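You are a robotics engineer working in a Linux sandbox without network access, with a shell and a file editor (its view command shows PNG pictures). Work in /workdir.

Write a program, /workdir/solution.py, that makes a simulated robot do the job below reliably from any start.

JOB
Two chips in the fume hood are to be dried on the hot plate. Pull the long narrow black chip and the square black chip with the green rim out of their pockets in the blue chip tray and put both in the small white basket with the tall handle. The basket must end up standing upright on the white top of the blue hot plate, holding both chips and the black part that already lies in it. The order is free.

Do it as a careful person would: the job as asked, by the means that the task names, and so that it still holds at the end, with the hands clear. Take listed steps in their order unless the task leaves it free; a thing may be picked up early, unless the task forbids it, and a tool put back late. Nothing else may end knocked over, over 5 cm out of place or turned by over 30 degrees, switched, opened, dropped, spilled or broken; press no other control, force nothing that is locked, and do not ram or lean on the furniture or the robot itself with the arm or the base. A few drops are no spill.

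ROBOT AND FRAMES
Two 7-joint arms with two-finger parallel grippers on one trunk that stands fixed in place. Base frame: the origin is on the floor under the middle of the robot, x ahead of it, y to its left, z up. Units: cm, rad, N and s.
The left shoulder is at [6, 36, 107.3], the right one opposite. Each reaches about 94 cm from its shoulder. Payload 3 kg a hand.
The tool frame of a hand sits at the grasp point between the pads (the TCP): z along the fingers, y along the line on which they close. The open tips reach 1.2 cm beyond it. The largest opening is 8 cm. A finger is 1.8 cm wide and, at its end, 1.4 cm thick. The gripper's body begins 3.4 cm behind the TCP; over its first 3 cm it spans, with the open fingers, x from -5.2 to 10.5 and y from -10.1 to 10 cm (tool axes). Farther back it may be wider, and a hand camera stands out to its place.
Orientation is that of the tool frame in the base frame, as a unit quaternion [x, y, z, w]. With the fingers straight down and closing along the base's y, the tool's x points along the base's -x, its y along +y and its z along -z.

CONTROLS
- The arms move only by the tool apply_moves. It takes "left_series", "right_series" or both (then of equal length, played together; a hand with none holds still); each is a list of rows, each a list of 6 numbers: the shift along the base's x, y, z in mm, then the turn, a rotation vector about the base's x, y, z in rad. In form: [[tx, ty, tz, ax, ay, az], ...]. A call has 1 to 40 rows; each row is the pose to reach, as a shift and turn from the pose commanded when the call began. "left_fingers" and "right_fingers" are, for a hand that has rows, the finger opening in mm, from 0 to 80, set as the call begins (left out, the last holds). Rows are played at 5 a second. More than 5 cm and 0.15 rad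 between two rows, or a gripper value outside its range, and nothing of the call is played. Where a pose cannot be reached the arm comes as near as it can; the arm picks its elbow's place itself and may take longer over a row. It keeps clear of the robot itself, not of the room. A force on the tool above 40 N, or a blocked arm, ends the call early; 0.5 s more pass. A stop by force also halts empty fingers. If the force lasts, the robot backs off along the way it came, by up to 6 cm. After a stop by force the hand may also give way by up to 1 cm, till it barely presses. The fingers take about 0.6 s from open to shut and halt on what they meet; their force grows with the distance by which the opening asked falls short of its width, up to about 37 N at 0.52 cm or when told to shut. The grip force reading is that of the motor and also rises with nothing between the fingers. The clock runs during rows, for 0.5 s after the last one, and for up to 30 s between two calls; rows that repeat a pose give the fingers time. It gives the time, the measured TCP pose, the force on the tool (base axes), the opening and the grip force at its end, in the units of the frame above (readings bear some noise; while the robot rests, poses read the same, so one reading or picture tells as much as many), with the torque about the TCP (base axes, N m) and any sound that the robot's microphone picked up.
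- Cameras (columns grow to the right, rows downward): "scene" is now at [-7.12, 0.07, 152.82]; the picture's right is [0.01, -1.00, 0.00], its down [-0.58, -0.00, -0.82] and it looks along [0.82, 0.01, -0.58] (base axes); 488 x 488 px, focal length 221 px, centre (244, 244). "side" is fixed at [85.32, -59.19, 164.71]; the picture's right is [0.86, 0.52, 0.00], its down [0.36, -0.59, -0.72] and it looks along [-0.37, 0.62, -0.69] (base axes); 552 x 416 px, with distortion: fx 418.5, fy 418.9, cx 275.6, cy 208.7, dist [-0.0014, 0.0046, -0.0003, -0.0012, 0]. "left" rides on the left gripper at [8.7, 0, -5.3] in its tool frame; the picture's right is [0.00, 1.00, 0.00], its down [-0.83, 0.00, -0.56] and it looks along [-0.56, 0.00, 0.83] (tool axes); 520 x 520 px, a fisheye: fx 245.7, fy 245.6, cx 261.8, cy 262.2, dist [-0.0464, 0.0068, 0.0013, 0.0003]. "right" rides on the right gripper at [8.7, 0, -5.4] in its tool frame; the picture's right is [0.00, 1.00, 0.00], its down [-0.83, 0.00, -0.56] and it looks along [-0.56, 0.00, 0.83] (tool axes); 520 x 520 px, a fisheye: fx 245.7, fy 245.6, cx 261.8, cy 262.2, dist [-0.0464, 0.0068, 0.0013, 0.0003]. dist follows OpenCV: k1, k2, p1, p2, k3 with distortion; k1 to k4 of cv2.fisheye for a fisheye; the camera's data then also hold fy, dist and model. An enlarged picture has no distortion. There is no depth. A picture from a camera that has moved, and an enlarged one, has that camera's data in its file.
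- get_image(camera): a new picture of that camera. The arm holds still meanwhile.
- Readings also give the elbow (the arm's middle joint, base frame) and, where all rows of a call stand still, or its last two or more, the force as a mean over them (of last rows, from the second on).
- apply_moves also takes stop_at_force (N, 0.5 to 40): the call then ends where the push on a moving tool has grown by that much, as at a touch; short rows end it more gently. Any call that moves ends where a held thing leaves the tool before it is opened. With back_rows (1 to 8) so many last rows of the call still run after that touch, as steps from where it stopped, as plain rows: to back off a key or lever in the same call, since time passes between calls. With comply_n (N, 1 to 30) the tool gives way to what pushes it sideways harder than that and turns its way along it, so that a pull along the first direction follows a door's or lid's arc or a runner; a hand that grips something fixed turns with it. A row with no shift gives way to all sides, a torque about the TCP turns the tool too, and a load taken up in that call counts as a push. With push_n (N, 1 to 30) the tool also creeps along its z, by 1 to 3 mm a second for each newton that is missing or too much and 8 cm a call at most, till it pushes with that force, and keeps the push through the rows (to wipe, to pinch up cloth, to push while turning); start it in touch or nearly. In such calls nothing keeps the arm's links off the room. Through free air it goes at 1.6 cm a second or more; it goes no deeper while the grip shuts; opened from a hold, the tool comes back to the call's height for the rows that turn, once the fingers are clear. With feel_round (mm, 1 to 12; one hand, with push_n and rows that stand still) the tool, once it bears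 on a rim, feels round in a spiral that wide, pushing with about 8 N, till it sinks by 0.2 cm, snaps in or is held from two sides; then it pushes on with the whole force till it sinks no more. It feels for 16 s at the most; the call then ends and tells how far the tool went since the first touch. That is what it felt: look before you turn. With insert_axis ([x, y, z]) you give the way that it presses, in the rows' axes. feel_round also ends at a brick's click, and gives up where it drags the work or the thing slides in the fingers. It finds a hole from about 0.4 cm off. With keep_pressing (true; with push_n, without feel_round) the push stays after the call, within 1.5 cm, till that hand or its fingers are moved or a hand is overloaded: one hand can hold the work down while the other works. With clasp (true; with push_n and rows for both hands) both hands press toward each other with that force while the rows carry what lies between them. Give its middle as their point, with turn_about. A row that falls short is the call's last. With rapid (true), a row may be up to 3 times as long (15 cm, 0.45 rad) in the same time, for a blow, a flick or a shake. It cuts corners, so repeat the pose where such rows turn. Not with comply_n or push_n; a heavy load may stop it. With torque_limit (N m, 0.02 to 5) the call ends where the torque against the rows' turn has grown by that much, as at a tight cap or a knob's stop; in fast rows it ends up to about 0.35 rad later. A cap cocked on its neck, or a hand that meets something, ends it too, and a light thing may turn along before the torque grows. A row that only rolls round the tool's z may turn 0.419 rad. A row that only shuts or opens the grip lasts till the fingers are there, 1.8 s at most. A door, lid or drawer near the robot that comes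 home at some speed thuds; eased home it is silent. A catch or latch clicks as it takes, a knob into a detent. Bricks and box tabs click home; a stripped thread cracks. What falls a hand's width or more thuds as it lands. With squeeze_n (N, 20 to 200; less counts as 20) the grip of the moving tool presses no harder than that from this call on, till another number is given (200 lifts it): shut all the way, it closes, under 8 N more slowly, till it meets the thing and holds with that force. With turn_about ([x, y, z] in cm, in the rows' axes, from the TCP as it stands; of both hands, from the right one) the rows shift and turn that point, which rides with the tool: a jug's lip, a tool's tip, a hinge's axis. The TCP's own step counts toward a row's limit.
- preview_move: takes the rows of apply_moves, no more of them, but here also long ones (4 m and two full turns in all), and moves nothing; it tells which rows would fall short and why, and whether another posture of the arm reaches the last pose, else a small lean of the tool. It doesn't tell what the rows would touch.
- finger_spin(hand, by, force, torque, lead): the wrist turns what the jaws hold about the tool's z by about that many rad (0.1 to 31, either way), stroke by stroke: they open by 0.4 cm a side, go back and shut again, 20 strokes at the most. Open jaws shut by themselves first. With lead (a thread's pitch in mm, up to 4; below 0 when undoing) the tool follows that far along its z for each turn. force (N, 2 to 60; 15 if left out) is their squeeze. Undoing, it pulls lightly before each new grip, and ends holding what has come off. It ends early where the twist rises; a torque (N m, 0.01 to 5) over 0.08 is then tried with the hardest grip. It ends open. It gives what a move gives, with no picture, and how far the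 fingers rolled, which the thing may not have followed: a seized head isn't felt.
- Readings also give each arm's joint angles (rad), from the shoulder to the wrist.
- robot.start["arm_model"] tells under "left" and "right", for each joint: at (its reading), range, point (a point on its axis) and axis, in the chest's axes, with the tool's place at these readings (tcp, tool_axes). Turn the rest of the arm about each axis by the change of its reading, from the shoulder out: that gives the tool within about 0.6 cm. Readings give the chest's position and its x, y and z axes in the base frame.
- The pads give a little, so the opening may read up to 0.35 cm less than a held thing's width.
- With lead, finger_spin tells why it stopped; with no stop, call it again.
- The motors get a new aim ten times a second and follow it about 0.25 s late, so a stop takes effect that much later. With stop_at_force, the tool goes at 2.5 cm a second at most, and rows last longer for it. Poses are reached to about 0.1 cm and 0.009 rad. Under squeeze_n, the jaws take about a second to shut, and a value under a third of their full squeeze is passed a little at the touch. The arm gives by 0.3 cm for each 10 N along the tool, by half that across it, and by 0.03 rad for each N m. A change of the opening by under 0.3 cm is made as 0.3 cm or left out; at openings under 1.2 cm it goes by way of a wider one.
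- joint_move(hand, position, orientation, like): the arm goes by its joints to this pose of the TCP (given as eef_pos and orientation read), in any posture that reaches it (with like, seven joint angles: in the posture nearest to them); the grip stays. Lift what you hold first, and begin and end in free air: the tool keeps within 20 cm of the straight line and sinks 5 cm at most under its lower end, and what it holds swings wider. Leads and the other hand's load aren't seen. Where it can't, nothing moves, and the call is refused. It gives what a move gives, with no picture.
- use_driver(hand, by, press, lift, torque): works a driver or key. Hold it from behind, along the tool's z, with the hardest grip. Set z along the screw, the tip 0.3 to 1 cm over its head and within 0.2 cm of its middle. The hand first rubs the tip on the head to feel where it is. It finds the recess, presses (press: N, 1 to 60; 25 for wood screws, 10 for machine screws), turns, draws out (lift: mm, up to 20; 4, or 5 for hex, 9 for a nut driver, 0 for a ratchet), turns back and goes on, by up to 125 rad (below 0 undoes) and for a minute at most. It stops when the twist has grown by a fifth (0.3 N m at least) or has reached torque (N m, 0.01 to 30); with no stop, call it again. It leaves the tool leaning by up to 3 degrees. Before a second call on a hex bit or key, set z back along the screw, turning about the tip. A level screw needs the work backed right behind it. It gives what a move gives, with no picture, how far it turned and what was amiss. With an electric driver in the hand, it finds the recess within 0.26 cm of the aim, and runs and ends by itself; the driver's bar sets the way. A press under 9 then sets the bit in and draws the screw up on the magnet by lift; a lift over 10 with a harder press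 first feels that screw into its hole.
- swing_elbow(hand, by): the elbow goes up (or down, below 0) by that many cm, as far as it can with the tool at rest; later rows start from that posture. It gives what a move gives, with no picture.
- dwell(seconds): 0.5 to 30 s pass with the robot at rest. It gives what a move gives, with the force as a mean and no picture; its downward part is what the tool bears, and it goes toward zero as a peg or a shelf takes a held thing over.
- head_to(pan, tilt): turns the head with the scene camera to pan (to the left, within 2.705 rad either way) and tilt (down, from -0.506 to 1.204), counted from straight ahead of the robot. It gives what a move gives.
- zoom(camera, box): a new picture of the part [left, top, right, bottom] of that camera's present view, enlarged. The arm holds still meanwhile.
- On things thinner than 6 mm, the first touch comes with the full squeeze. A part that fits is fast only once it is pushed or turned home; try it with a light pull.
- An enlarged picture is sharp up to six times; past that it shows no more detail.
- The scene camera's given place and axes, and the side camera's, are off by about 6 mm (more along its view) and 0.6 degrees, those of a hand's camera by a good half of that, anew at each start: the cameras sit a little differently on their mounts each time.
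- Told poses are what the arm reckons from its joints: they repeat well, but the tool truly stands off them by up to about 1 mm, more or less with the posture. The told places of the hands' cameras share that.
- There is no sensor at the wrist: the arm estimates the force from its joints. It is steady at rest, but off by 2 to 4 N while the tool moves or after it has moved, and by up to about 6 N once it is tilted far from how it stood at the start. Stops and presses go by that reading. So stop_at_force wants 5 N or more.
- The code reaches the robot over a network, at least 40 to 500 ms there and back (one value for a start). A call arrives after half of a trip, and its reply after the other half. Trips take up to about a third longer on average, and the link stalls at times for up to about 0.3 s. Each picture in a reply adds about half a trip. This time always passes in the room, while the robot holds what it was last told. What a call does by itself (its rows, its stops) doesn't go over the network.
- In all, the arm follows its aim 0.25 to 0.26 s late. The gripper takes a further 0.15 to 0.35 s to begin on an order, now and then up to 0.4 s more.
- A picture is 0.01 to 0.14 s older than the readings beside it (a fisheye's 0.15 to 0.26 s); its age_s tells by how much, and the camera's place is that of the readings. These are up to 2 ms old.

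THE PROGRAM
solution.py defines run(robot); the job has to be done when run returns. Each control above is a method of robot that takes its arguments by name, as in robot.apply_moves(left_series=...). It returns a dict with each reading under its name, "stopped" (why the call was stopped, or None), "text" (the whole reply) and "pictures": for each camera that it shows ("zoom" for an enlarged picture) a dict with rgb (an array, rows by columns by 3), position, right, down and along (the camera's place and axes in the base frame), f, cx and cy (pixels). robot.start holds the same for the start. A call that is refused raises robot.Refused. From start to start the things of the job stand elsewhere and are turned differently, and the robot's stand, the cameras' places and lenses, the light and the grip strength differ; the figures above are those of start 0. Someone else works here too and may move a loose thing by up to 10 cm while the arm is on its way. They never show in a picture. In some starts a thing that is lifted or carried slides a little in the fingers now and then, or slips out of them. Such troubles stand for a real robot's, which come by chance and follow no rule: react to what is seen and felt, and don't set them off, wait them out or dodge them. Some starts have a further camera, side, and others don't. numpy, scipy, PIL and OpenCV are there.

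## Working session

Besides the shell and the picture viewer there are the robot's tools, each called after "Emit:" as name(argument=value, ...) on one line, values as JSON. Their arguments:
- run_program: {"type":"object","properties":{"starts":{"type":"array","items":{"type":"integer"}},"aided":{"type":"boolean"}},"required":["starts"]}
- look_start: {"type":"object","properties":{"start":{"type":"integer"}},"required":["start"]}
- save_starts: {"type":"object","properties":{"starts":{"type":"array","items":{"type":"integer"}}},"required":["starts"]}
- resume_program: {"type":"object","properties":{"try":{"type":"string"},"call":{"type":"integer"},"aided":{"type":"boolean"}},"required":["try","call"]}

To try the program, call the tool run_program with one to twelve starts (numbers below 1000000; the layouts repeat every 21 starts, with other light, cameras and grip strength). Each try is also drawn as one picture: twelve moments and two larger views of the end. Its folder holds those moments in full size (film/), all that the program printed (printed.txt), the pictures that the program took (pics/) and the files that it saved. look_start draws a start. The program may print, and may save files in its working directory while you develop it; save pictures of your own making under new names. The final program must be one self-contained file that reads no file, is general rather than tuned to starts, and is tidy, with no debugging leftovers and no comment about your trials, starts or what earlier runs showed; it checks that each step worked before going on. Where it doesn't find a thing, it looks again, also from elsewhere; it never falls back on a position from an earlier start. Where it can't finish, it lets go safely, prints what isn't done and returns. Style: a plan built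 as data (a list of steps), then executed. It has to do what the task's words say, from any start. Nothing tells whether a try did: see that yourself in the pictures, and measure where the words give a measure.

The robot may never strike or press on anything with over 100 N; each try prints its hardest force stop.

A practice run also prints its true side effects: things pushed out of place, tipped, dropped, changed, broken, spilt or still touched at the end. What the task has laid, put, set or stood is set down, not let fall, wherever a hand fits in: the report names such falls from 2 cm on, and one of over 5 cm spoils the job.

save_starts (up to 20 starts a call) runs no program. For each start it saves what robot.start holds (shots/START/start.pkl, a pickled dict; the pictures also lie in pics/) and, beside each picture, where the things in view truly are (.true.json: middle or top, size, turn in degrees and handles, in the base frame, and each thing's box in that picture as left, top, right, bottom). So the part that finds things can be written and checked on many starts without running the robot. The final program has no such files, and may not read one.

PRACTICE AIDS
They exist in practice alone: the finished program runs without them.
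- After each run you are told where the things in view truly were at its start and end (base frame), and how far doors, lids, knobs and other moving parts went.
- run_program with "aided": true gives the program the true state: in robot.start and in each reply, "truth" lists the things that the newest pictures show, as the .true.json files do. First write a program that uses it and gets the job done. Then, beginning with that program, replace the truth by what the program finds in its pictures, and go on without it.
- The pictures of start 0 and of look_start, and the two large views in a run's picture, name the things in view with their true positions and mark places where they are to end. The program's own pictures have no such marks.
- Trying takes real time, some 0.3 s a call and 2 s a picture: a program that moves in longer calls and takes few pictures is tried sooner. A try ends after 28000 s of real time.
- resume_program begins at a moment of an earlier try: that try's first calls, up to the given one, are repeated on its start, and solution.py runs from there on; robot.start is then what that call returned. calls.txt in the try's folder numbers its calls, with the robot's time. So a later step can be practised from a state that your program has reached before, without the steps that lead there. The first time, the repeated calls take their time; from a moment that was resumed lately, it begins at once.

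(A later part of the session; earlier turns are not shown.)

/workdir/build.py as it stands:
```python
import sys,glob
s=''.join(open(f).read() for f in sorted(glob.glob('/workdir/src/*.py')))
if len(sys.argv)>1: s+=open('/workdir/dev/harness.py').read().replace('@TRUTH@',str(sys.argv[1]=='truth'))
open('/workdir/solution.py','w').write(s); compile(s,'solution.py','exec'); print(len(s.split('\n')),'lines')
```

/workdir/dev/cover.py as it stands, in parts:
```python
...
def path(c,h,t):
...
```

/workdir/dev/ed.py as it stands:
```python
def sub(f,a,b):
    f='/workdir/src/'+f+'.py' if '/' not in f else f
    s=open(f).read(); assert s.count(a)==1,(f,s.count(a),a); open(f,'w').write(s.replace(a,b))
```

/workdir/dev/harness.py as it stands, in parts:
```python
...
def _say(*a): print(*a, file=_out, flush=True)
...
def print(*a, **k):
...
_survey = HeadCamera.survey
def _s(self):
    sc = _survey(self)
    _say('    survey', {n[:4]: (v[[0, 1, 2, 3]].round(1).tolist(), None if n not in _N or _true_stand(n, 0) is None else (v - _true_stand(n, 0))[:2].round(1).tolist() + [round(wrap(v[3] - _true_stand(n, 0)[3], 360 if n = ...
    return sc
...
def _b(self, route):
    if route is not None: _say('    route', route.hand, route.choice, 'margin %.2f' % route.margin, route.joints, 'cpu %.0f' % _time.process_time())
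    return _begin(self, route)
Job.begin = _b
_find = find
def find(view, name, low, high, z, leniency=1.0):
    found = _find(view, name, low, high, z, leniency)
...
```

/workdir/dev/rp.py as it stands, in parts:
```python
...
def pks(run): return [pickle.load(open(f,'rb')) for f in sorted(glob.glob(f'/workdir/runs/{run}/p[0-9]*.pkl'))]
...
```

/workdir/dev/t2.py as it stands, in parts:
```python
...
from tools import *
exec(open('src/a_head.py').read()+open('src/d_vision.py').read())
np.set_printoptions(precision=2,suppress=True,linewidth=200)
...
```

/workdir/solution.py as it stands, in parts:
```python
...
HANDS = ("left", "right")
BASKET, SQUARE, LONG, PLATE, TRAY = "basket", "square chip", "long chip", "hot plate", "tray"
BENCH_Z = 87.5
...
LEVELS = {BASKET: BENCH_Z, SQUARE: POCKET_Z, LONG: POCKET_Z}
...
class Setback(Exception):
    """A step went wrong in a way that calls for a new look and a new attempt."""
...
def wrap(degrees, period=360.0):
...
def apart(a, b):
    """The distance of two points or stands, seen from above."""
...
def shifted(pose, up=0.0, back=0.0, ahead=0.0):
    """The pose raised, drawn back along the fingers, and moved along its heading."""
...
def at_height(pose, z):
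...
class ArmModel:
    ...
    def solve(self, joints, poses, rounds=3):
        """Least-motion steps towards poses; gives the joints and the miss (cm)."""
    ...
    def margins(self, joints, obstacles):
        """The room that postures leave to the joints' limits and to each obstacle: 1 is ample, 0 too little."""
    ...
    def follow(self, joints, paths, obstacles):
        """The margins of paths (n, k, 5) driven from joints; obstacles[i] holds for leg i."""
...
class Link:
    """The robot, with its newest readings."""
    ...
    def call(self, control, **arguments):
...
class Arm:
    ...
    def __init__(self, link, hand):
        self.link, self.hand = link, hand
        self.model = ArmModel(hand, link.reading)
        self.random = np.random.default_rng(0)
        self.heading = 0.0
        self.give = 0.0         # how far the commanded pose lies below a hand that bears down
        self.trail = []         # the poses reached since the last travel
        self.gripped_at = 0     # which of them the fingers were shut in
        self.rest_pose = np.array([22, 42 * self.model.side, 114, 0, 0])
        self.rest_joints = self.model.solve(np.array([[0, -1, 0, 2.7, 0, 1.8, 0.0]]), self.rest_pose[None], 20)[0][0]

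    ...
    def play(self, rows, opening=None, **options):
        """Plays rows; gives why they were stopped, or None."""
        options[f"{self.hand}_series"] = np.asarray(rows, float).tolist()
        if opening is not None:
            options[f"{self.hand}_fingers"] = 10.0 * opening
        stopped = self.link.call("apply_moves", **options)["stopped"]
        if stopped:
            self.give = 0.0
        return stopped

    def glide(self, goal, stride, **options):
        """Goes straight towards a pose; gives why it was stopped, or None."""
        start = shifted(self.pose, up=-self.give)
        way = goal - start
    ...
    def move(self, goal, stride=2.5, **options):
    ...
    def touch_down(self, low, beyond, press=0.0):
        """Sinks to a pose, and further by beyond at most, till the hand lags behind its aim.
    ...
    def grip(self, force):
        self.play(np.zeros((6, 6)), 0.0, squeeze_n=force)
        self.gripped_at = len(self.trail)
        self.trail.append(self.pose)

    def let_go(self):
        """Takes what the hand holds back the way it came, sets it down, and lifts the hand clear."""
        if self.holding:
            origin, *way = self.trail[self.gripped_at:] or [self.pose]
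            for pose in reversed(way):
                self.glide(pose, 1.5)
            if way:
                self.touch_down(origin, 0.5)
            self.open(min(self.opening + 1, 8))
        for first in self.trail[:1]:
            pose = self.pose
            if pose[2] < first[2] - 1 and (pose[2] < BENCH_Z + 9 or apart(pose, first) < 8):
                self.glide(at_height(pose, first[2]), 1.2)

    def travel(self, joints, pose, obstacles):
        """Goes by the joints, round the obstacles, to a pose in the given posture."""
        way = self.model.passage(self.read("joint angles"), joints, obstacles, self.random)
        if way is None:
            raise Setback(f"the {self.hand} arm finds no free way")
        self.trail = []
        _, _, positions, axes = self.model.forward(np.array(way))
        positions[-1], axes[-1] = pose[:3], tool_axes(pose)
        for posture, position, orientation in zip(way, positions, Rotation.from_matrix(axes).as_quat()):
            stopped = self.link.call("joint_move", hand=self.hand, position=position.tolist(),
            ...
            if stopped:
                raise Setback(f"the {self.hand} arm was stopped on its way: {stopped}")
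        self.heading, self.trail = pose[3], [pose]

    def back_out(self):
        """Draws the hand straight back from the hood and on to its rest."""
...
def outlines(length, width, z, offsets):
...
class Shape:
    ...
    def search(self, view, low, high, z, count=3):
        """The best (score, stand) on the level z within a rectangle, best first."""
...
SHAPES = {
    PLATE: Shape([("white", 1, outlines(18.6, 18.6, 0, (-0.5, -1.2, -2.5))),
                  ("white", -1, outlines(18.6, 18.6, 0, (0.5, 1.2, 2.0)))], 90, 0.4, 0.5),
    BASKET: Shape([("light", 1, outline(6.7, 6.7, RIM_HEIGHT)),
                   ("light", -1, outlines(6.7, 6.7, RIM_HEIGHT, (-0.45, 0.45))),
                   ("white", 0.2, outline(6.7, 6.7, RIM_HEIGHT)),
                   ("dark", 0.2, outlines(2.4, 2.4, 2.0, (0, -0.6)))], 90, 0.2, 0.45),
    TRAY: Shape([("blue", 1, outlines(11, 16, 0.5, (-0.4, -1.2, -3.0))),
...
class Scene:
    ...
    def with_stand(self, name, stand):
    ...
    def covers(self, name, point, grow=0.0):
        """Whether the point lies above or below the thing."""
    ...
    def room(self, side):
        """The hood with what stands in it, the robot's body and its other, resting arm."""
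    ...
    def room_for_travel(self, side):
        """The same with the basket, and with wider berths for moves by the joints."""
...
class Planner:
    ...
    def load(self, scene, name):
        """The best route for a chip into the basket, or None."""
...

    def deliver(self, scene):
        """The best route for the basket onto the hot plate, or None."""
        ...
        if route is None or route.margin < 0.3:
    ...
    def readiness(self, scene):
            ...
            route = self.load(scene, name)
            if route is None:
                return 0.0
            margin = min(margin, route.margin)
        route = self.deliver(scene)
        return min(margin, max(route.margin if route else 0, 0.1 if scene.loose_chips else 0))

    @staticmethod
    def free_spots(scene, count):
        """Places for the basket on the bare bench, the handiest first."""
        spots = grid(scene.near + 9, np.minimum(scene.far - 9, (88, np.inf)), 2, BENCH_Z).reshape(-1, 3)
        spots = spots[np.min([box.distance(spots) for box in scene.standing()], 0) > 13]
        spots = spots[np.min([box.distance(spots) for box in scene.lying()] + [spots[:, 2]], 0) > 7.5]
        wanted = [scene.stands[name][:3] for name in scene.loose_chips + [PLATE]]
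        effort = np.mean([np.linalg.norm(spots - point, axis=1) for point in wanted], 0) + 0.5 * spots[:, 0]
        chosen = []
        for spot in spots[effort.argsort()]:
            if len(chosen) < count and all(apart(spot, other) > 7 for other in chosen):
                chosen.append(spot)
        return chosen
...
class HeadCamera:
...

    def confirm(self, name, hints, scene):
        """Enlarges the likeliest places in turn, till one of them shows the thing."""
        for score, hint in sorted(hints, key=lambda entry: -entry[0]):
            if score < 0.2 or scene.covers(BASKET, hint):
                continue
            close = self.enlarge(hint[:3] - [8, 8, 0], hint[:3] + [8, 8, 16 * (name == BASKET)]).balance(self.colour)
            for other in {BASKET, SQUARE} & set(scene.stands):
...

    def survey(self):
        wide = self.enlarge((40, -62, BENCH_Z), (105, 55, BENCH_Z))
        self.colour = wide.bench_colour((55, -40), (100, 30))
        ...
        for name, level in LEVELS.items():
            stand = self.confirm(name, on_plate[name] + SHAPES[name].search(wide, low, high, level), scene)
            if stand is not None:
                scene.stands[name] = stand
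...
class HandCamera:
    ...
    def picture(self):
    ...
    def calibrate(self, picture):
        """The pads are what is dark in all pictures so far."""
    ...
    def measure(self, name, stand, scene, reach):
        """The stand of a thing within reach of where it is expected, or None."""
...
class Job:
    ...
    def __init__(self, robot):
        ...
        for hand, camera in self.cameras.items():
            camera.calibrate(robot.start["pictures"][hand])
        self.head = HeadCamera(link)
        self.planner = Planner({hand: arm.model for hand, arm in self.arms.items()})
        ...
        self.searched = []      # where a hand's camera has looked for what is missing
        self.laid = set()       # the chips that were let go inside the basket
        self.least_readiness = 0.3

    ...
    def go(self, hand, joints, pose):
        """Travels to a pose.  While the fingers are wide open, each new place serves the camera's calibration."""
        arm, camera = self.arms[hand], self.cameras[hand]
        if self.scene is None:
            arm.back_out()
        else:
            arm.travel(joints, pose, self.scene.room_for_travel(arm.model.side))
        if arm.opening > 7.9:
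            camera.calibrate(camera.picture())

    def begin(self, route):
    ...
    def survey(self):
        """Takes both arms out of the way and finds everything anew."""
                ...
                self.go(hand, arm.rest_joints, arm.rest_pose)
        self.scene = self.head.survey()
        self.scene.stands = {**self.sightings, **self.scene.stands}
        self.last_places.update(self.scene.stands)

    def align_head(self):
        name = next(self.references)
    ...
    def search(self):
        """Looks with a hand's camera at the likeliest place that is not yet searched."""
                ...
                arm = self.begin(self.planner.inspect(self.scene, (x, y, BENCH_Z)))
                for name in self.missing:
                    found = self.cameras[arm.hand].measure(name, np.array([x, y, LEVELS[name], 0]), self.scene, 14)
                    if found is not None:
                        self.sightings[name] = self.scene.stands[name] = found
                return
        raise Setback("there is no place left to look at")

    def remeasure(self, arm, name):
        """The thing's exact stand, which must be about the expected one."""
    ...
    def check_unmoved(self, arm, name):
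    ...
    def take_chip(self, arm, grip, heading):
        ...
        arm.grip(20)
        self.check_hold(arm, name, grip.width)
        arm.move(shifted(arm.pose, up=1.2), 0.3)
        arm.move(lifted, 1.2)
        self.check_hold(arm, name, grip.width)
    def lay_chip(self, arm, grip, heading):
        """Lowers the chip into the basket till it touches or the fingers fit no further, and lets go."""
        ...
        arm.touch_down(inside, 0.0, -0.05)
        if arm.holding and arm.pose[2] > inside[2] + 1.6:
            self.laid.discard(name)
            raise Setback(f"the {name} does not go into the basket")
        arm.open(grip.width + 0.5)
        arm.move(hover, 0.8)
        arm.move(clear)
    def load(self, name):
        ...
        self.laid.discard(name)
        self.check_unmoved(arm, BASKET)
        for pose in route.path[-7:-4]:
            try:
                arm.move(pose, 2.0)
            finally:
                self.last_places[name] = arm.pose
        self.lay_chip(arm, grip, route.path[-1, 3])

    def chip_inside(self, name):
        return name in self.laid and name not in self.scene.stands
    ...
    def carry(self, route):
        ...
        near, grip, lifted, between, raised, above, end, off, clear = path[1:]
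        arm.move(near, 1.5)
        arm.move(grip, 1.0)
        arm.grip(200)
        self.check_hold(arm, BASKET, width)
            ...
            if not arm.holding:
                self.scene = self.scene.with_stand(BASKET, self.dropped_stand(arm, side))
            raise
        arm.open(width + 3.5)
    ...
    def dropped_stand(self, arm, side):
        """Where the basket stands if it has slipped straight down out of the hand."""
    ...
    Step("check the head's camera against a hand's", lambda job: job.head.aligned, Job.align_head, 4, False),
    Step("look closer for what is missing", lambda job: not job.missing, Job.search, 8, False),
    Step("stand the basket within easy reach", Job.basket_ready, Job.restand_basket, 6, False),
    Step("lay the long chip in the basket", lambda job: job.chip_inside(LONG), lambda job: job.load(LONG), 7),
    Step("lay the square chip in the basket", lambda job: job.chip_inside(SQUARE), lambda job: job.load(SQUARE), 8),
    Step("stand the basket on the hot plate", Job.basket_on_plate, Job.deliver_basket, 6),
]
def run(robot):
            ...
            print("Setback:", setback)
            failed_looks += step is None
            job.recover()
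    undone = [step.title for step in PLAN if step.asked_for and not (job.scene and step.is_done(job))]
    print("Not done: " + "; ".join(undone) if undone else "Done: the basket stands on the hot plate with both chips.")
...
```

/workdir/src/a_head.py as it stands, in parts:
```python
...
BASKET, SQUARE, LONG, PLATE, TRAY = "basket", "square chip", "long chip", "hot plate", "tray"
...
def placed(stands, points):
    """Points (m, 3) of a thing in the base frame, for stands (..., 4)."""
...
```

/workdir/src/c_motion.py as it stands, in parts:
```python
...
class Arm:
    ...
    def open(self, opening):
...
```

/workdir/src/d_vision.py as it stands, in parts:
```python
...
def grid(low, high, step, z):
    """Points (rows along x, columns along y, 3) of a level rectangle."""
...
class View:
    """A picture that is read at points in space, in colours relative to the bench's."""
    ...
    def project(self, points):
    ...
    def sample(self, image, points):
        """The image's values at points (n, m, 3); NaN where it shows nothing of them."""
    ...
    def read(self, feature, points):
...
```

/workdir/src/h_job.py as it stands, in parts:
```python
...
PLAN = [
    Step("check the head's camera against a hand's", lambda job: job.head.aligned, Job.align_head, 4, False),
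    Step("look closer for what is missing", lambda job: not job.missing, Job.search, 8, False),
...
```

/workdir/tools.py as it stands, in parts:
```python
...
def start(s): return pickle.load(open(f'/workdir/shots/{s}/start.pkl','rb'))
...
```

```bash
cd /workdir && for s in 64 67; do grep -B22 -m1 "fingers do not hold the long" runs/024_start$s/dev.log | grep -v -E "find|survey" | sed 's/; the commanded.*//' | cut -c1-200; echo; done
```

```text
## Step: lay the long chip in the basket
    route left (ChipGrip(name='long chip', turn=180, tilt=0), 20, False) margin 0.69 [ 0.92  0.39 -0.27  1.79  0.12  0.98  0.39] cpu 15
  40 joint l t=47.6 [28.04, 38.94, 110.22] F [-0.2, 0.0, -0.9] w 8.01 g 0.1   
  41 joint l t=48.9 [35.68, 32.65, 107.53] F [-1.0, 1.1, 0.3] w 8.01 g 0.1   
  42 joint l t=50.2 [43.51, 22.41, 106.65] F [-0.1, 1.0, 0.8] w 8.01 g 0.2   
  43 joint l t=52.3 [50.03, 7.27, 103.7] F [-1.6, 1.2, 0.1] w 8.01 g 0.0   
  44 joint l t=53.6 [56.14, -4.41, 98.17] F [-1.1, 1.9, -0.5] w 8.01 g 0.0   
  46 apply l t=56.6 [56.13, -4.5, 98.18] F [-1.2, 1.6, -0.6] w 2.77 g 0.0 {'left_fingers': 28.0}  
    measure left long chip found [ 51.66  -3.71  87.9  170.64] ERR [ 0.16 -0.11  1.64]
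      truth long chip [57.2, -3.6, 88.6] -11.0 tilt 0
  48 apply l t=58.4 [52.27, -3.81, 91.06] F [-1.0, 0.9, 0.2] w 2.77 g 0.1   
  49 apply l t=59.8 [52.27, -3.83, 89.8] F [-2.1, 0.0, 1.0] w 2.77 g 0.0 {'stop_at_force': 8}  
  50 apply l t=61.1 [52.28, -3.83, 89.57] F [-1.8, 0.0, 2.2] w 2.77 g 0.1   
  51 apply l t=62.3 [52.28, -3.82, 89.32] F [-1.2, 0.1, 1.3] w 2.77 g 0.1   
  52 apply l t=63.5 [52.26, -3.77, 89.22] F [-0.3, -1.1, 1.0] w 2.77 g 0.0   
  53 apply l t=64.7 [52.26, -3.83, 89.15] F [-1.0, 0.2, 4.9] w 2.75 g 0.0   
  54 apply l t=65.9 [52.26, -3.82, 89.15] F [-0.2, -0.4, 1.5] w 2.77 g 0.0   
  55 apply l t=66.9 [52.27, -3.81, 89.47] F [-0.6, -0.7, 0.3] w 2.77 g 0.1   
  56 apply l t=69.3 [52.27, -3.81, 89.47] F [-0.5, -0.7, 0.1] w 0.0 g 14.6 {'left_fingers': 0.0}  
## Setback: the fingers do not hold the long chip

## Step: lay the long chip in the basket
    route left (ChipGrip(name='long chip', turn=180, tilt=0), 40, False) margin 0.78 [ 0.6   0.51  0.09  1.58 -0.05  1.05 -0.92] cpu 14
  34 joint l t=43.6 [30.04, 36.02, 114.82] F [0.5, 1.9, 2.5] w 8.0 g 0.1   
  35 joint l t=45.1 [36.61, 25.95, 110.26] F [0.1, 1.5, 2.0] w 8.0 g 0.1   
  36 joint l t=46.4 [46.05, 15.1, 109.14] F [0.9, 0.6, 2.5] w 8.0 g 0.1   
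  37 joint l t=47.7 [53.71, 3.56, 104.88] F [2.1, 1.5, 0.0] w 8.0 g 0.0   
  38 joint l t=49.1 [60.07, -6.6, 98.2] F [1.2, -0.9, 1.4] w 8.0 g 0.0   
  40 apply l t=51.0 [60.08, -6.63, 98.19] F [0.9, -1.2, 1.8] w 2.82 g 0.1 {'left_fingers': 28.0}  
    measure left long chip found [59.71 -2.15 87.9  88.5 ] ERR [ 0.01 -0.05 -0.5 ]
      truth long chip [63.9, -6.6, 88.3] -90.0 tilt 0
  42 apply l t=52.7 [59.71, -2.71, 91.12] F [0.8, 0.4, 1.5] w 2.82 g 0.1   
  43 apply l t=54.1 [59.69, -2.78, 89.66] F [1.4, 1.2, 1.7] w 2.82 g 0.1 {'stop_at_force': 8}  
  44 apply l t=55.4 [59.69, -2.79, 89.46] F [1.1, 1.3, 2.0] w 2.82 g 0.0   
  45 apply l t=56.5 [59.69, -2.8, 89.45] F [2.2, 1.8, 5.4] w 2.82 g 0.0   
  46 apply l t=57.7 [59.67, -2.77, 89.51] F [1.2, 1.7, 1.3] w 2.82 g 0.2   
  47 apply l t=60.7 [59.68, -2.77, 89.52] F [1.4, 1.7, 1.4] w 0.08 g 0.0 {'left_fingers': 0.0}  
## Setback: the fingers do not hold the long chip
```

```bash
cd /workdir && cat > dev/scores.py <<'E'
import sys,re,glob,collections
import numpy as np
res=collections.defaultdict(list)
for d in sorted(sum([glob.glob('/workdir/runs/'+g) for g in sys.argv[1:]],[])):
    T={}
    for l in open(d+'/dev.log'):
        m=re.match(r"\s+truth (.*?) \[(.*?)\] ([\d.-]+) tilt (\d+)",l)
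        if m: T[m[1]]=(np.array(eval(m[2])),int(m[4])); continue
        m=re.match(r"\s+find (.*?) (zoom|fish) span (\d+) score ([\d.-]+) (.*)",l)
        if m:
            n={'long chip':'long chip','square chip':'ball grid chip','basket':'dipping basket'}.get(m[1])
            if not n or n not in T: continue
            if m[5]=='no': res[m[1],m[2],'no'].append((float(m[4]),d[-11:])); continue
            p=np.array(m[5].strip('[]').split(),float)
            ok=np.hypot(*(p[:2]-T[n][0][:2]))<2.5
            res[m[1],m[2],'true' if ok else 'FALSE'].append((float(m[4]),d[-11:],p[:2].round(0).tolist(),T[n][1]))
for k,v in sorted(res.items()):
    v.sort(); s=np.array([x[0] for x in v]); print(k,len(v),np.percentile(s,[0,2,10,50,90,98,100]).round(2))
    if k[2]=='true': print('    low',v[:4])
    else: print('    high',v[-5:])
E
python3 dev/scores.py '019*' '020*' '024*'; grep -n "^  [0-9]* .*t=" runs/024_start65/dev.log | sed -n '50,62p' | cut -c1-60; sed -n 112,125p runs/024_start65/dev.log | cut -c1-150
```

```text
('basket', 'fish', 'FALSE') 1 [0.46 0.46 0.46 0.46 0.46 0.46 0.46]
    high [(0.46, '024_start74', [68.0, -27.0], 88)]
('basket', 'fish', 'no') 7 [-0.13 -0.13 -0.13 -0.12  0.18  0.27  0.29]
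    high [(-0.12, '020_start62'), (-0.12, '020_start62'), (-0.11, '020_start62'), (0.11, '020_start62'), (0.29, '020_start55')]
('basket', 'fish', 'true') 92 [0.78 0.78 0.81 0.89 0.94 0.99 1.01]
    low [(0.78, '020_start59', [47.0, -28.0], 0), (0.78, '020_start61', [56.0, -35.0], 0), (0.78, '024_start74', [69.0, -34.0], 0), (0.79, '020_start49', [82.0, -6.0], 0)]
('basket', 'zoom', 'no') 154 [-8.4  -5.63 -3.05  0.25  0.35  0.35  0.48]
    high [(0.35, '024_start74'), (0.35, '024_start74'), (0.35, '024_start74'), (0.38, '024_start62'), (0.48, '020_start62')]
('basket', 'zoom', 'true') 246 [0.75 0.79 0.86 0.93 1.   1.01 1.04]
    low [(0.75, '024_start73', [81.0, 2.0], 0), (0.78, '020_start61', [60.0, 17.0], 0), (0.79, '019_start45', [69.0, 6.0], 0), (0.79, '019_start53', [65.0, 12.0], 0)]
('long chip', 'fish', 'no') 14 [-0.51 -0.48 -0.35  0.02  0.24  0.36  0.39]
    high [(0.1, '024_start65'), (0.11, '024_start73'), (0.14, '024_start65'), (0.28, '024_start65'), (0.39, '024_start65')]
('long chip', 'fish', 'true') 35 [0.63 0.65 0.7  0.78 0.83 0.87 0.92]
    low [(0.63, '020_start56', [52.0, 8.0], 5), (0.66, '020_start61', [52.0, -9.0], 6), (0.7, '020_start62', [68.0, -22.0], 0), (0.7, '024_start73', [72.0, -20.0], 0)]
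('long chip', 'zoom', 'FALSE') 5 [0.53 0.53 0.53 0.53 0.56 0.56 0.56]
    high [(0.53, '024_start65', [60.0, 26.0], 90), (0.53, '024_start65', [60.0, 26.0], 90), (0.53, '024_start65', [60.0, 26.0], 91), (0.56, '024_start69', [41.0, -61.0], 5), (0.56, '024_start69', [42.0, -61.0], 5)]
('long chip', 'zoom', 'no') 397 [-6.15  0.01  0.39  0.43  0.47  0.48  0.49]
    high [(0.48, '024_start73'), (0.48, '024_start73'), (0.48, '024_start73'), (0.48, '024_start74'), (0.49, '024_start74')]
('long chip', 'zoom', 'true') 104 [0.62 0.62 0.69 0.77 0.84 0.86 0.92]
    low [(0.62, '024_start79', [63.0, -2.0], 6), (0.62, '024_start79', [64.0, -2.0], 6), (0.62, '024_start79', [64.0, -2.0], 6), (0.62, '024_start79', [64.0, -2.0], 6)]
('square chip', 'fish', 'true') 61 [0.7  0.76 0.79 0.87 0.95 1.03 1.13]
    low [(0.7, '024_start59', [48.0, -16.0], 0), (0.76, '020_start58', [61.0, -6.0], 0), (0.76, '020_start58', [63.0, -6.0], 0), (0.78, '024_start73', [68.0, -31.0], 0)]
('square chip', 'zoom', 'no') 18 [-2.38 -1.51  0.2   0.25  0.34  0.4   0.4 ]
    high [(0.29, '019_start45'), (0.3, '020_start49'), (0.31, '020_start49'), (0.4, '020_start59'), (0.4, '020_start59')]
('square chip', 'zoom', 'true') 201 [0.86 0.95 0.96 1.06 1.12 1.19 1.21]
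    low [(0.86, '024_start68', [48.0, -18.0], 6), (0.88, '024_start64', [52.0, -16.0], 8), (0.91, '024_start64', [51.0, -16.0], 8), (0.93, '024_start65', [57.0, -25.0], 12)]
99:  75 apply l t=103.2 [53.03, -21.48, 90.63] F [-1.7, 0.1,
101:  76 apply l t=104.6 [53.1, -21.47, 94.16] F [-1.0, 0.7,
104:  78 apply l t=106.3 [52.91, -21.43, 99.53] F [-1.1, 0.5
106:  79 apply l t=109.0 [69.07, -10.52, 102.47] F [0.3, -0.
108:  80 apply l t=110.0 [69.05, -10.54, 102.49] F [0.6, -0.
112:  82 apply l t=111.8 [69.71, -14.07, 96.25] F [-0.5, 0.5
114:  83 apply l t=113.0 [69.7, -14.07, 98.08] F [-0.5, 1.0,
115:  84 joint l t=119.3 [63.98, -11.57, 105.95] F [0.3, 1.0
116:  85 joint l t=120.7 [40.0, -11.07, 100.01] F [0.0, -1.5
117:  86 joint l t=122.2 [34.36, 7.11, 106.14] F [-0.6, -1.7
118:  87 joint l t=123.8 [23.7, 25.97, 107.46] F [-0.9, -1.4
119:  88 joint l t=125.4 [21.95, 42.03, 114.0] F [-0.8, -0.7
128:  93 joint l t=144.9 [24.24, 31.81, 109.32] F [-1.9, 0.5
  82 apply l t=111.8 [69.71, -14.07, 96.25] F [-0.5, 0.5, 1.2] w 0.0 g 16.2  stopped in row 6 (left hand): the held thing left the tool; the commanded
## Setback: the left hand did not get through: stopped in row 6 (left hand): the held thing left the tool; the commanded pose is now the measured one
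  83 apply l t=113.0 [69.7, -14.07, 98.08] F [-0.5, 1.0, 0.3] w 0.0 g 16.7   
  84 joint l t=119.3 [63.98, -11.57, 105.95] F [0.3, 1.0, -0.1] w 0.0 g 16.4   
  85 joint l t=120.7 [40.0, -11.07, 100.01] F [0.0, -1.5, 1.0] w 0.0 g 16.5   
  86 joint l t=122.2 [34.36, 7.11, 106.14] F [-0.6, -1.7, -1.0] w 0.0 g 16.1   
  87 joint l t=123.8 [23.7, 25.97, 107.46] F [-0.9, -1.4, 0.3] w 0.0 g 16.5   
  88 joint l t=125.4 [21.95, 42.03, 114.0] F [-0.8, -0.7, 0.1] w 0.0 g 16.4   
      find hot plate zoom span 64 score 0.96 [60.15 12.   97.    0.36]
      find tray zoom span 64 score 0.93 [ 50.3  -15.9   87.5    0.39]
      find basket zoom span 6 score 0.89 [ 69.88 -14.47  87.5  -98.61]
      find square chip zoom span 6 score 1.01 [ 47.64 -21.03  87.9    0.75]
      find long chip zoom span 6 score 0.53 [ 60.    26.48  87.9  120.75]
    survey {'hot ': ([60.1, 12.0, 97.0, 0.4], [0.1, 0.0, 0]), 'tray': ([50.3, -15.9, 87.5, 0.4], None), 'bask': ([69.9, -14.5, 87.5, -98.6], [0.1, -0.
```

```bash
cd /workdir && cat > dev/noop.py <<'E'

def run(robot):
    print(sorted(robot.start.keys()))
E
cat mkexp.py; python3 mkexp.py dev/noop.py; tail -5 solution.py
```

```text
import sys,glob
s=''.join(open(f).read() for f in sorted(glob.glob('/workdir/src/*.py')))
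s+=open('/workdir/dev/harness.py').read().replace('@TRUTH@','True')
s+=open(sys.argv[1]).read()
open('/workdir/solution.py','w').write(s); compile(s,'solution.py','exec')
    _say('      find', name, 'fish' if view.picture.get('model') == 'fisheye' else 'zoom', 'span %.0f' % (high[0] - low[0]), 'score %.2f' % SHAPES[name].search(view, low, high, z, 2)[0][0], 'no' if found is None else found)
    return found

def run(robot):
    print(sorted(robot.start.keys()))
```

Emit:
resume_program(try="024_start73", call=57, aided=true)

```text
start 73: the program ran to its end; ended at 76 s after 0 calls; force stops 0; side effects: none; picture: runs/025_start73/film.png
truly, at the start (base frame, cm): long chip middle [72.2, -20.4, 88.3], turned -75.0 degrees; dipping basket middle [74.6, -42.6, 95.2], turned 125.0 degrees; ball grid chip middle [67.5, -31.0, 88.1], turned -90.0 degrees; blue hot plate top top [80.0, 2.0, 97.0], turned -90.0 degrees
truly, at the end (base frame, cm): long chip middle [76.3, -42.7, 89.7], turned -33.0 degrees; dipping basket middle [74.6, -42.6, 95.2], turned 125.0 degrees; ball grid chip middle [67.3, -31.2, 88.1], turned -89.0 degrees; blue hot plate top top [80.0, 2.0, 97.0], turned -90.0 degrees; power module middle [74.7, -42.7, 88.6], turned 125.0 degrees; chip tray middle [69.6, -26.3, 87.8], turned -88.0 degrees; beaker middle [90.0, -68.0, 92.3], turned -90.0 degrees; blue hot plate plug middle [54.8, 42.4, 103.0], turned -90.0 degrees; first fume hood nitrogen valve middle [54.8, 55.6, 118.0], turned to 0.0 degrees (shut 0.0, open 90.0); conical flask middle [108.0, -55.0, 94.5], turned -90.0 degrees; first fume hood water valve middle [54.8, 55.6, 127.0], turned to 0.0 degrees (shut 0.0, open 90.0); blue hot plate heat dial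 middle [66.7, -4.4, 92.2], turned to 0.0 degrees (shut 0.0, open 240.0); beaker middle [76.0, -82.0, 91.1], turned -60.0 degrees
truly, parts that move: first fume hood nitrogen valve turns from 0 (shut) to 90 (open) degrees: 0 at the start, 0 to 0 on the way, 0 at the end; first fume hood water valve turns from 0 (shut) to 90 (open) degrees: 0 at the start, 0 to 0 on the way, 0 at the end; blue hot plate heat dial turns from 0 (shut) to 240 (open) degrees: 0 at the start, 0 to 0 on the way, 0 at the end; blue hot plate power switch turns from -13 (shut) to 13 (open) degrees: -13 at the start, -13 to -13 on the way, -13 at the end
['arm_model', 'chest axes', 'chest position', 'head pan, tilt', 'left_eef_pos', 'left_elbow', 'left_grasp_force', 'left_gripper_width', 'left_joint angles', 'left_orientation', 'left_wrist_force', 'left_wrist_torque', 'pictures', "right joints allow a turn about the tool's z of", 'right_eef_pos', 'right_elbow', 'right_grasp_force', 'right_gripper_width', 'right_joint angles', 'right_orientation', 'right_wrist_force', 'right_wrist_torque', 'stopped', 'text', 'time', 'truth']
```

```bash
cd /workdir && cat > dev/v3.py <<'E'
exec(open('/workdir/dev/rp.py').read())
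from PIL import Image
rows=[]
for run in ['024_start59','024_start62','024_start66','024_start70','024_start79','024_start65']:
    tiles=[]
    for p in pks(run):
        if p.get('measure')==BASKET and p['found'] is not None:
            hand=p['args']['camera']; v=View(p['pics'][hand]); s=p['true']
            g=grid((-5,-5),(5,5),0.05,2.2)[::-1,::-1]
            pts=placed(s,g.reshape(-1,3)).reshape(g.shape)
            tiles.append(np.nan_to_num(v.sample(v.rgb,pts)).astype(np.uint8))
    tiles=(tiles[-4:]+[np.zeros((200,200,3),np.uint8)]*4)[:4]
    rows.append(np.vstack(tiles))
im=np.hstack(rows)
ex=[]
for run,xy in (('024_start65',(60,26.5)),('024_start69',(41.5,-61))):
    for p in pks(run):
        if p['control']=='zoom':
            v=View(p['pics']['zoom']); c=v.project(np.array([*xy,87.9]))
            if np.abs(c-np.array(v.rgb.shape[1::-1])/2).max()<60 and p['args']['box'][2]-p['args']['box'][0]<70:
                ex.append(cv2.resize(p['pics']['zoom']['rgb'],(300,200))); break
ex=(ex+[np.zeros((200,300,3),np.uint8)]*4)[:4]
Image.fromarray(np.vstack([im,np.hstack(ex)])).save('/tmp/s.png')
E
python3 dev/v3.py
```

```text
(no output)
```

View /tmp/s.png

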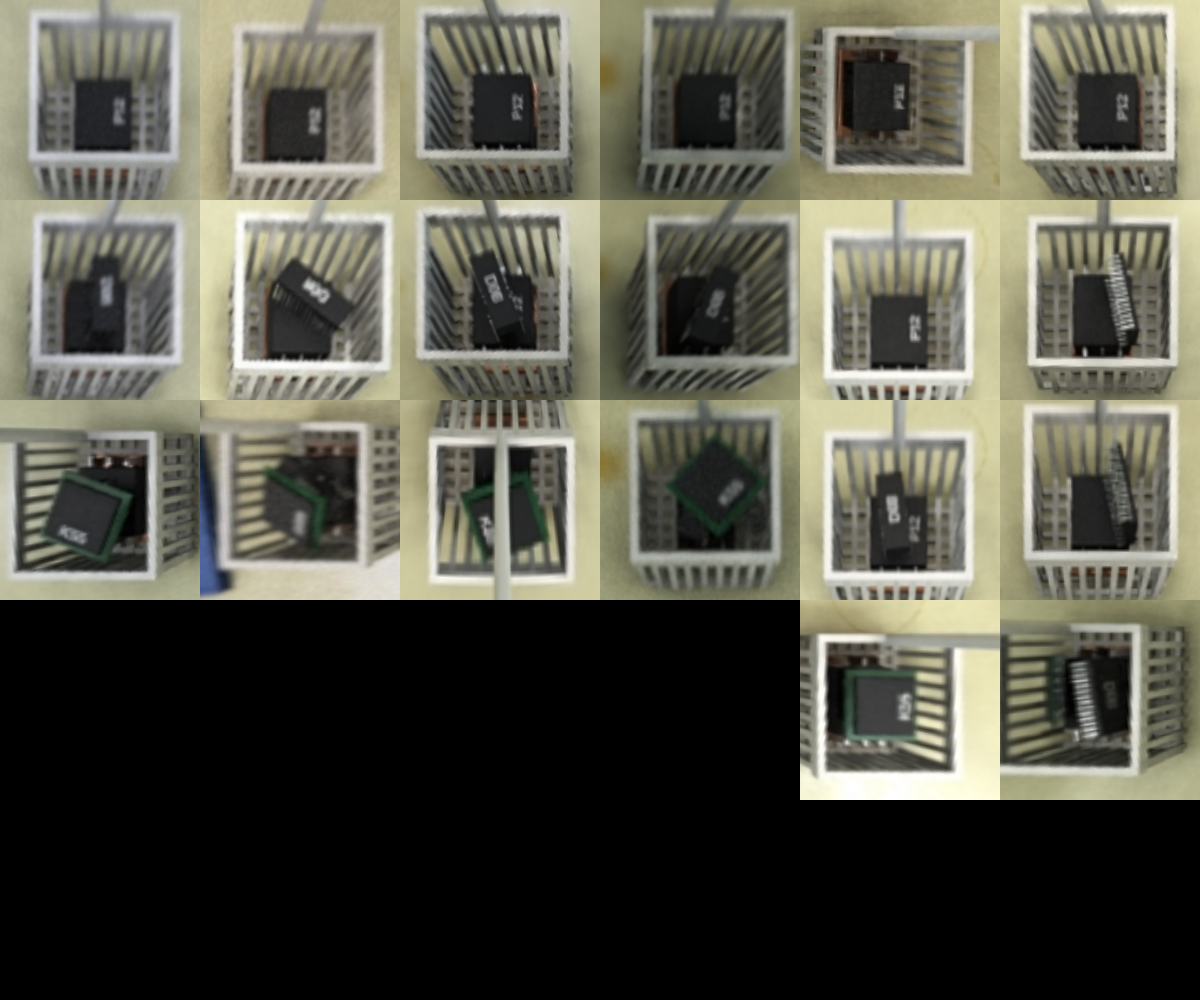

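```bash
cd /workdir && cat dev/jumps.py; python3 dev/jumps.py 2>&1 | tail -30 | cut -c1-220
```

```text
import re,sys,glob,numpy as np
for run in sys.argv[1:]:
    last={}; tcp={}; call=''; grip={}
    for l in open(run+'/dev.log'):
        m=re.match(r'\s+(\d+) (apply|joint) (\w) t=([\d.]+) \[(.*?)\].* w ([\d.]+) g ([-\d.]+)',l)
        if m: tcp[m[3]]=np.array(eval(m[5])); call=m[1]
        m=re.match(r'\s+truth (.*?) \[(.*?)\] ([-\d.]+) tilt ([-\d.]+)',l)
        if m:
            p=np.array(eval(m[2])); n=m[1]
            if n in last and np.linalg.norm(p-last[n][0])>1.0 and n in('dipping basket','chip tray','ball grid chip','long chip'):
                print(run[5:],'call',last[n][1],'->',call,n,last[n][0],p,m[3],m[4])
            last[n]=(p,call)
```

```bash
cd /workdir && cat > dev/moved.py <<'E'
"""jumps of things while no hand holds anything"""
import re,sys,glob,numpy as np
for run in sorted(sum([glob.glob('/workdir/runs/'+g) for g in sys.argv[1:]],[])):
    last={}; pend=[]; hold=-9; prev=None
    try: f=open(run+'/dev.log')
    except: continue
    for l in f:
        m=re.match(r'\s+truth (.*?) \[(.*?)\] ([-\d.]+) tilt ([-\d.]+)',l)
        if m:
            p=np.array(eval(m[2])); n=m[1]
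            if n in last and np.linalg.norm((p-last[n][0])[:2])>2.0 and n!='power module': pend.append((n,last[n],p,m[3],m[4]))
            last[n]=(p,m[3]); continue
        m=re.match(r'\s+(\d+) (apply|joint) (\w) t=([\d.]+) \[(.*?)\].* w ([\d.-]+) g ([-\d.]+)',l)
        if m:
            n=int(m[1]); tcp=np.array(eval(m[5]))
            if float(m[7])>8 and float(m[6])>0.5 : hold=n
            for name,(a,ya),b,yb,tb in pend:
                if n-hold>2 or (name in('chip tray','dipping basket') and tcp[2]>0 and np.linalg.norm((tcp-b)[:2])>5 and float(m[6])<2.2 and float(m[6])>1.0): print(run[-11:],n,m[2],name,a,ya,'->',b,yb,tb,'hand',prev,tcp,'w',m[6])
            pend=[]; prev=tcp
E
python3 dev/moved.py '009*' '01*' '02*' | cut -c1-200 | head -50
```

```text
015_start46 3 apply long chip [59.7 -2.1 88.6] -92.0 -> [61.9 -6.5 88.3] -95.0 0 hand [ 62.63 -10.98  99.07] [57.36 -0.68 90.67] w 3.61
024_start64 48 apply long chip [51.5 -3.6 88.6] -11.0 -> [57.2 -3.6 88.6] -11.0 0 hand [56.13 -4.5  98.18] [52.27 -3.81 91.06] w 2.77
024_start67 42 apply long chip [59.7 -2.1 88.6] -91.0 -> [63.9 -6.6 88.3] -90.0 0 hand [60.08 -6.63 98.19] [59.71 -2.71 91.12] w 2.82
```

```bash
cd /workdir && cp -r src /tmp/src_024 && cat > /tmp/e.py <<'E'
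exec(open('/workdir/dev/ed.py').read())
# --- motion
sub('c_motion','''        """Plays rows; gives why they were stopped, or None."""
        options[f"{self.hand}_series"] = np.asarray(rows, float).tolist()
        if opening is not None:
            options[f"{self.hand}_fingers"] = 10.0 * opening
        stopped = self.link.call("apply_moves", **options)["stopped"]
        if stopped:
            self.give = 0.0
        return stopped
''','''        """Plays rows; gives why they were stopped, or None."""
        options[f"{self.hand}_series"] = np.asarray(rows, float).tolist()
        if opening is not None:
            options[f"{self.hand}_fingers"] = 10.0 * opening
        should_hold = self.holding and opening is None
        stopped = self.link.call("apply_moves", **options)["stopped"]
        if stopped:
            self.give = 0.0
        if should_hold and not self.holding:
            raise Setback(f"what the {self.hand} hand held has slipped out")
        return stopped
''')
sub('c_motion','''    def let_go(self):
        """Takes what the hand holds back the way it came, sets it down, and lifts the hand clear."""
        if self.holding:
            origin, *way = self.trail[self.gripped_at:] or [self.pose]
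            for pose in reversed(way):
                self.glide(pose, 1.5)
            if way:
                self.touch_down(origin, 0.5)
            self.open(min(self.opening + 1, 8))
        for first in self.trail[:1]:
            pose = self.pose
            if pose[2] < first[2] - 1 and (pose[2] < BENCH_Z + 9 or apart(pose, first) < 8):
                self.glide(at_height(pose, first[2]), 1.2)
''','''    def put_back(self):
        """Takes what the hand holds back the way it came and sets it down."""
        origin, *way = self.trail
        for pose in reversed(way):
            self.glide(pose, 1.5)
        if way:
            self.touch_down(origin, 0.5)
        self.open(min(self.opening + 1, 8))
''')
sub('c_motion','''        self.gripped_at = len(self.trail)
        self.trail.append(self.pose)
''','''        self.trail = [self.pose]
''')
sub('c_motion','''        self.trail = []         # the poses reached since the last travel
        self.gripped_at = 0     # which of them the fingers were shut in
''','''        self.trail = [self.pose]    # the poses reached since the fingers were last shut
''')
sub('c_motion','''        self.give = 0.0         # how far''','''        self.give = 0.0             # how far''')
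sub('c_motion','''        self.trail = []
        _, _, positions''','''        _, _, positions''')
sub('c_motion','''        self.heading, self.trail = pose[3], [pose]
''','''        self.heading = pose[3]
''')
# --- planner
sub('f_plan','''    def deliver(self, scene):''','''    @staticmethod
    def escape(scene, arm):
        """A pose above and behind the hand's from which the arm can travel freely."""
        model, pose = arm.model, arm.pose
        ends = np.array([shifted(pose, up, back) for up in (4, 1, 7, 10) for back in (0, 4, 8)])
        joints = np.tile(arm.read("joint angles"), (len(ends), 1))
        free = model.follow(joints, np.array([(pose, end) for end in ends]), [scene.room(model.side)]) > 0
        freedom = model.margins(model.solve(joints, ends, 8)[0], scene.room_for_travel(model.side))
        values = np.minimum(freedom, 0.6).sum(1) - 0.01 * np.linalg.norm(ends - pose, axis=1)
        return ends[np.where(free, values, -np.inf).argmax()]

    def deliver(self, scene):''')
# --- eyes
sub('d_vision','''("dark", 0.2, outlines(2.4, 2.4, 2.0, (0, -0.6)))], 90, 0.2, 0.45)''','''("dark", 0.2, outlines(2.4, 2.4, 2.0, (0, -0.6)))], 90, 0.2, 0.55)''')
sub('g_eyes','''    def confirm(self, name, hints, scene):
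        """Enlarges the likeliest places in turn, till one of them shows the thing."""
        for score, hint in sorted(hints, key=lambda entry: -entry[0]):
            if score < 0.2 or scene.covers(BASKET, hint):
                continue
''','''    def confirm(self, name, hints, scene, plausible):
        """Enlarges the likeliest places in turn, till one of them shows the thing."""
        for score, hint in sorted(hints, key=lambda entry: -entry[0]):
            if score < 0.15 or scene.covers(BASKET, hint) or not plausible(name, hint):
                continue
''')
sub('g_eyes','''    def survey(self):
''','''    def survey(self, plausible):
        """The scene; plausible(name, place) tells whether a thing can be there at all."""
''')
sub('g_eyes','''            stand = self.confirm(name, on_plate[name] + SHAPES[name].search(wide, low, high, level), scene)
''','''            stand = self.confirm(name, on_plate[name] + SHAPES[name].search(wide, low, high, level, 5), scene, plausible)
''')
# --- job
sub('h_job','''            camera.calibrate(robot.start["pictures"][hand])
''','''            camera.calibrate(robot.start["pictures"].get(hand) or camera.picture())
''')
sub('h_job','''        self.laid = set()       # the chips that were let go inside the basket
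''','''        self.refuted = []       # (name, place) where a hand's camera did not find what the head's saw
        self.laid = set()       # the chips that have gone into the basket
''')
sub('h_job','''        arm, camera = self.arms[hand], self.cameras[hand]
        if self.scene is None:
            arm.back_out()
        else:
            arm.travel(joints, pose, self.scene.room_for_travel(arm.model.side))
        if arm.opening > 7.9:
            camera.calibrate(camera.picture())
''','''        arm, camera = self.arms[hand], self.cameras[hand]
        if self.scene is None:
            arm.back_out()
        else:
            arm.travel(joints, pose, self.scene.room_for_travel(arm.model.side))
        if arm.opening > 7.9:
            camera.calibrate(camera.picture())
''')
sub('h_job','''        if route is not None:
            self.planner.failed.append(route)
            with suppress(Setback):
                self.arms[route.hand].let_go()
''','''        if route is None:
            return
        self.planner.failed.append(route)
        arm = self.arms[route.hand]
        with suppress(Setback):
            if arm.holding:
                arm.put_back()
        with suppress(Setback):
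            arm.glide(self.planner.escape(self.scene, arm), 1.2)
''')
sub('h_job','''        self.scene = self.head.survey()
''','''        self.scene = self.head.survey(self.plausible)
''')
sub('h_job','''    def align_head(self):''','''    def plausible(self, name, place):
        """A chip is not far from where it was last, nor where a hand's camera has twice found nothing."""
        last = self.last_places.get(name, self.last_places.get(TRAY))
        if name == BASKET or last is None:
            return True
        return apart(place, last) < 22 and sum(apart(place, at) < 1.5 for of, at in self.refuted if of == name) < 2

    def align_head(self):''')
sub('h_job','''                for name in self.missing:
                    found = self.cameras[arm.hand].measure(name, np.array([x, y, LEVELS[name], 0]), self.scene, 14)
                    if found is not None:
                        self.sightings[name] = self.scene.stands[name] = found
                return
''','''                for name in self.missing:
                    found = self.cameras[arm.hand].measure(name, np.array([x, y, LEVELS[name], 0]), self.scene, 14)
                    if found is not None and self.plausible(name, found):
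                        self.sightings[name] = self.scene.stands[name] = found
                    elif self.lost_at_basket(name) and apart((x, y), self.last_places[name]) < 8:
                        self.laid.add(name)
                return
''')
sub('h_job','''    def remeasure(self, arm, name):''','''    def lost_at_basket(self, name):
        """Whether a chip was last held over the basket: if it lies nowhere around, it has fallen in."""
        return name != BASKET and name in self.last_places and self.scene.covers(BASKET, self.last_places[name], 4)

    def remeasure(self, arm, name):''')
sub('h_job','''        if found is not None:
            found[3] = expected[3] + wrap(found[3] - expected[3], SHAPES[name].period)
        if found is None or apart''','''        if found is None:
            self.refuted.append((name, expected))
            raise Setback(f"the {arm.hand} hand's camera does not find the {name}")
        found[3] = expected[3] + wrap(found[3] - expected[3], SHAPES[name].period)
        if apart''')
sub('h_job','''    @staticmethod
    def check_hold(arm, name, width):
        if not width - 0.4 < arm.opening < width + 0.3:
''','''    def check_basket_below(self, arm, basket):
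        found = self.cameras[arm.hand].measure(BASKET, basket, self.scene, 11)
        if found is not None and apart(found, basket) > 1.0:
            self.scene = self.scene.with_stand(BASKET, [*found[:3], basket[3]])
            raise Setback("the basket has been moved")

    @staticmethod
    def check_hold(arm, name, width):
        """The long chip is narrower if it has fallen on its side."""
        if not width - (0.85 if name == LONG else 0.4) < arm.opening < width + 0.3:
''')
sub('h_job','''        self.check_hold(arm, name, grip.width)
        self.laid.add(name)
''','''        self.check_hold(arm, name, grip.width)
        self.check_basket_below(arm, basket)
''')
sub('h_job','''        if arm.holding and arm.pose[2] > inside[2] + 1.6:
            self.laid.discard(name)
            raise Setback(f"the {name} does not go into the basket")
        arm.open(grip.width + 0.5)
''','''        if arm.pose[2] > inside[2] + 1.6:
            raise Setback(f"the {name} does not go into the basket")
        arm.open(arm.opening + 0.55)
        self.laid.add(name)
''')
sub('h_job','''        self.check_unmoved(arm, BASKET)
        for pose in route.path[-7:-4]:
            try:
                arm.move(pose, 2.0)
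            finally:
                self.last_places[name] = arm.pose
        self.lay_chip(arm, grip, route.path[-1, 3])
''','''        try:
            self.check_unmoved(arm, BASKET)
            for pose in route.path[-7:-4]:
                arm.move(pose, 2.0)
            self.lay_chip(arm, grip, route.path[-1, 3])
        finally:
            if not arm.holding:
                self.last_places[name] = arm.pose
''')
sub('h_job','''        arm.move(near, 1.5)
''','''        arm.move(near, 1.5)
        self.check_basket_below(arm, basket)
''')
sub('h_job','''                self.scene = self.scene.with_stand(BASKET, self.dropped_stand(arm, side))
''','''                dropped = self.dropped_stand(arm, side)
                self.scene = replace(self.scene.with_stand(BASKET, dropped), doubt=2.0)
                self.last_places.update(dict.fromkeys((BASKET, *self.laid), dropped))
''')
sub('h_job','''Job.search, 8, False''','''Job.search, 12, False''')
sub('h_job','''Job.restand_basket, 6, False''','''Job.restand_basket, 10, False''')
sub('h_job','''job.load(LONG), 7)''','''job.load(LONG), 12)''')
sub('h_job','''job.load(SQUARE), 8)''','''job.load(SQUARE), 14)''')
sub('h_job','''Job.deliver_basket, 6)''','''Job.deliver_basket, 10)''')
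sub('h_job','''            failed_looks += step is None
''','''            failed_looks += step is None
            attempts[step] += 3 * (job.route is None)    # trying again helps less if no arm has even set out
''')
sub('/workdir/dev/harness.py','''def _s(self):
    sc = _survey(self)''','''def _s(self, *a):
    sc = _survey(self, *a)''')
E
python3 /tmp/e.py && cat > dev/stress.py <<'E'

# ---- practice-only: opens the fingers at random to imitate slips
_plain = Link.call
_S = dict(rng=None, at=None, drops=Counter(), kind=None)
def _stress(self, control, **a):
    if _S['rng'] is None: _S['rng'] = np.random.default_rng(int(abs(sum(self.robot.start['right_eef_pos']) + sum(self.robot.start['pictures']['scene']['position'])) * 1000) + SEED)
    rng = _S['rng']; hand = next((h for h in HANDS if h + '_series' in a), None)
    if hand is None: return _plain(self, control, **a)
    if hand + '_fingers' in a:
        r = _plain(self, control, **a); _S['at'] = None
        w = r[hand + '_gripper_width']
        if a[hand + '_fingers'] == 0 and w > 0.5:
            kind = 'basket' if a.get('squeeze_n') == 200 else 'chip%d' % (w > 2.5)
            p, most = (P_BASKET, 1) if kind == 'basket' else (P_CHIP, 2)
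            if rng.random() < p and _S['drops'][kind] < most: _S['at'] = rng.integers(6, 50 if kind != 'basket' else 36); _S['kind'] = kind
        return r
    rows = np.array(a[hand + '_series'])
    if _S['at'] is None or self.reading[hand + '_gripper_width'] < 0.5: return _plain(self, control, **a)
    if _S['at'] >= len(rows) - 1 or 'stop_at_force' in a:
        _S['at'] = max(_S['at'] - len(rows), 0); return _plain(self, control, **a)
    k = max(int(_S['at']), 1); _S['at'] = None; _S['drops'][_S['kind']] += 1
    _say('## DROP', _S['kind'])
    _plain(self, control, **{hand + '_series': rows[:k].tolist()})
    _plain(self, control, **{hand + '_series': (rows[k:k + 3] - rows[k - 1]).tolist(), hand + '_fingers': 10 * self.reading[hand + '_gripper_width'] + 5})
    r = _plain(self, control, **{hand + '_series': [[0] * 6] * 3, hand + '_fingers': 0})
    return {**r, 'stopped': 'the held thing left the tool'}
Link.call = _stress
E
cat > mkstress.py <<'E'
import sys,subprocess
subprocess.run(['python3','/workdir/build.py','log'],check=True)
with open('/workdir/solution.py','a') as f:
    f.write('\nSEED, P_CHIP, P_BASKET = %s, %s, %s\n'%tuple(sys.argv[1:4])+open('/workdir/dev/stress.py').read())
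compile(open('/workdir/solution.py').read(),'s','exec')
E
python3 mkstress.py 1 0.75 0.3; python3 -m pyflakes solution.py 2>/dev/null | head
```

```text
1474 lines
```

```bash
cd /workdir && sed -i 's/Job.align_head, 4, False/Job.align_head, 8, False/' src/h_job.py && python3 mkstress.py 1 0.75 0.3
```

```text
1474 lines
```

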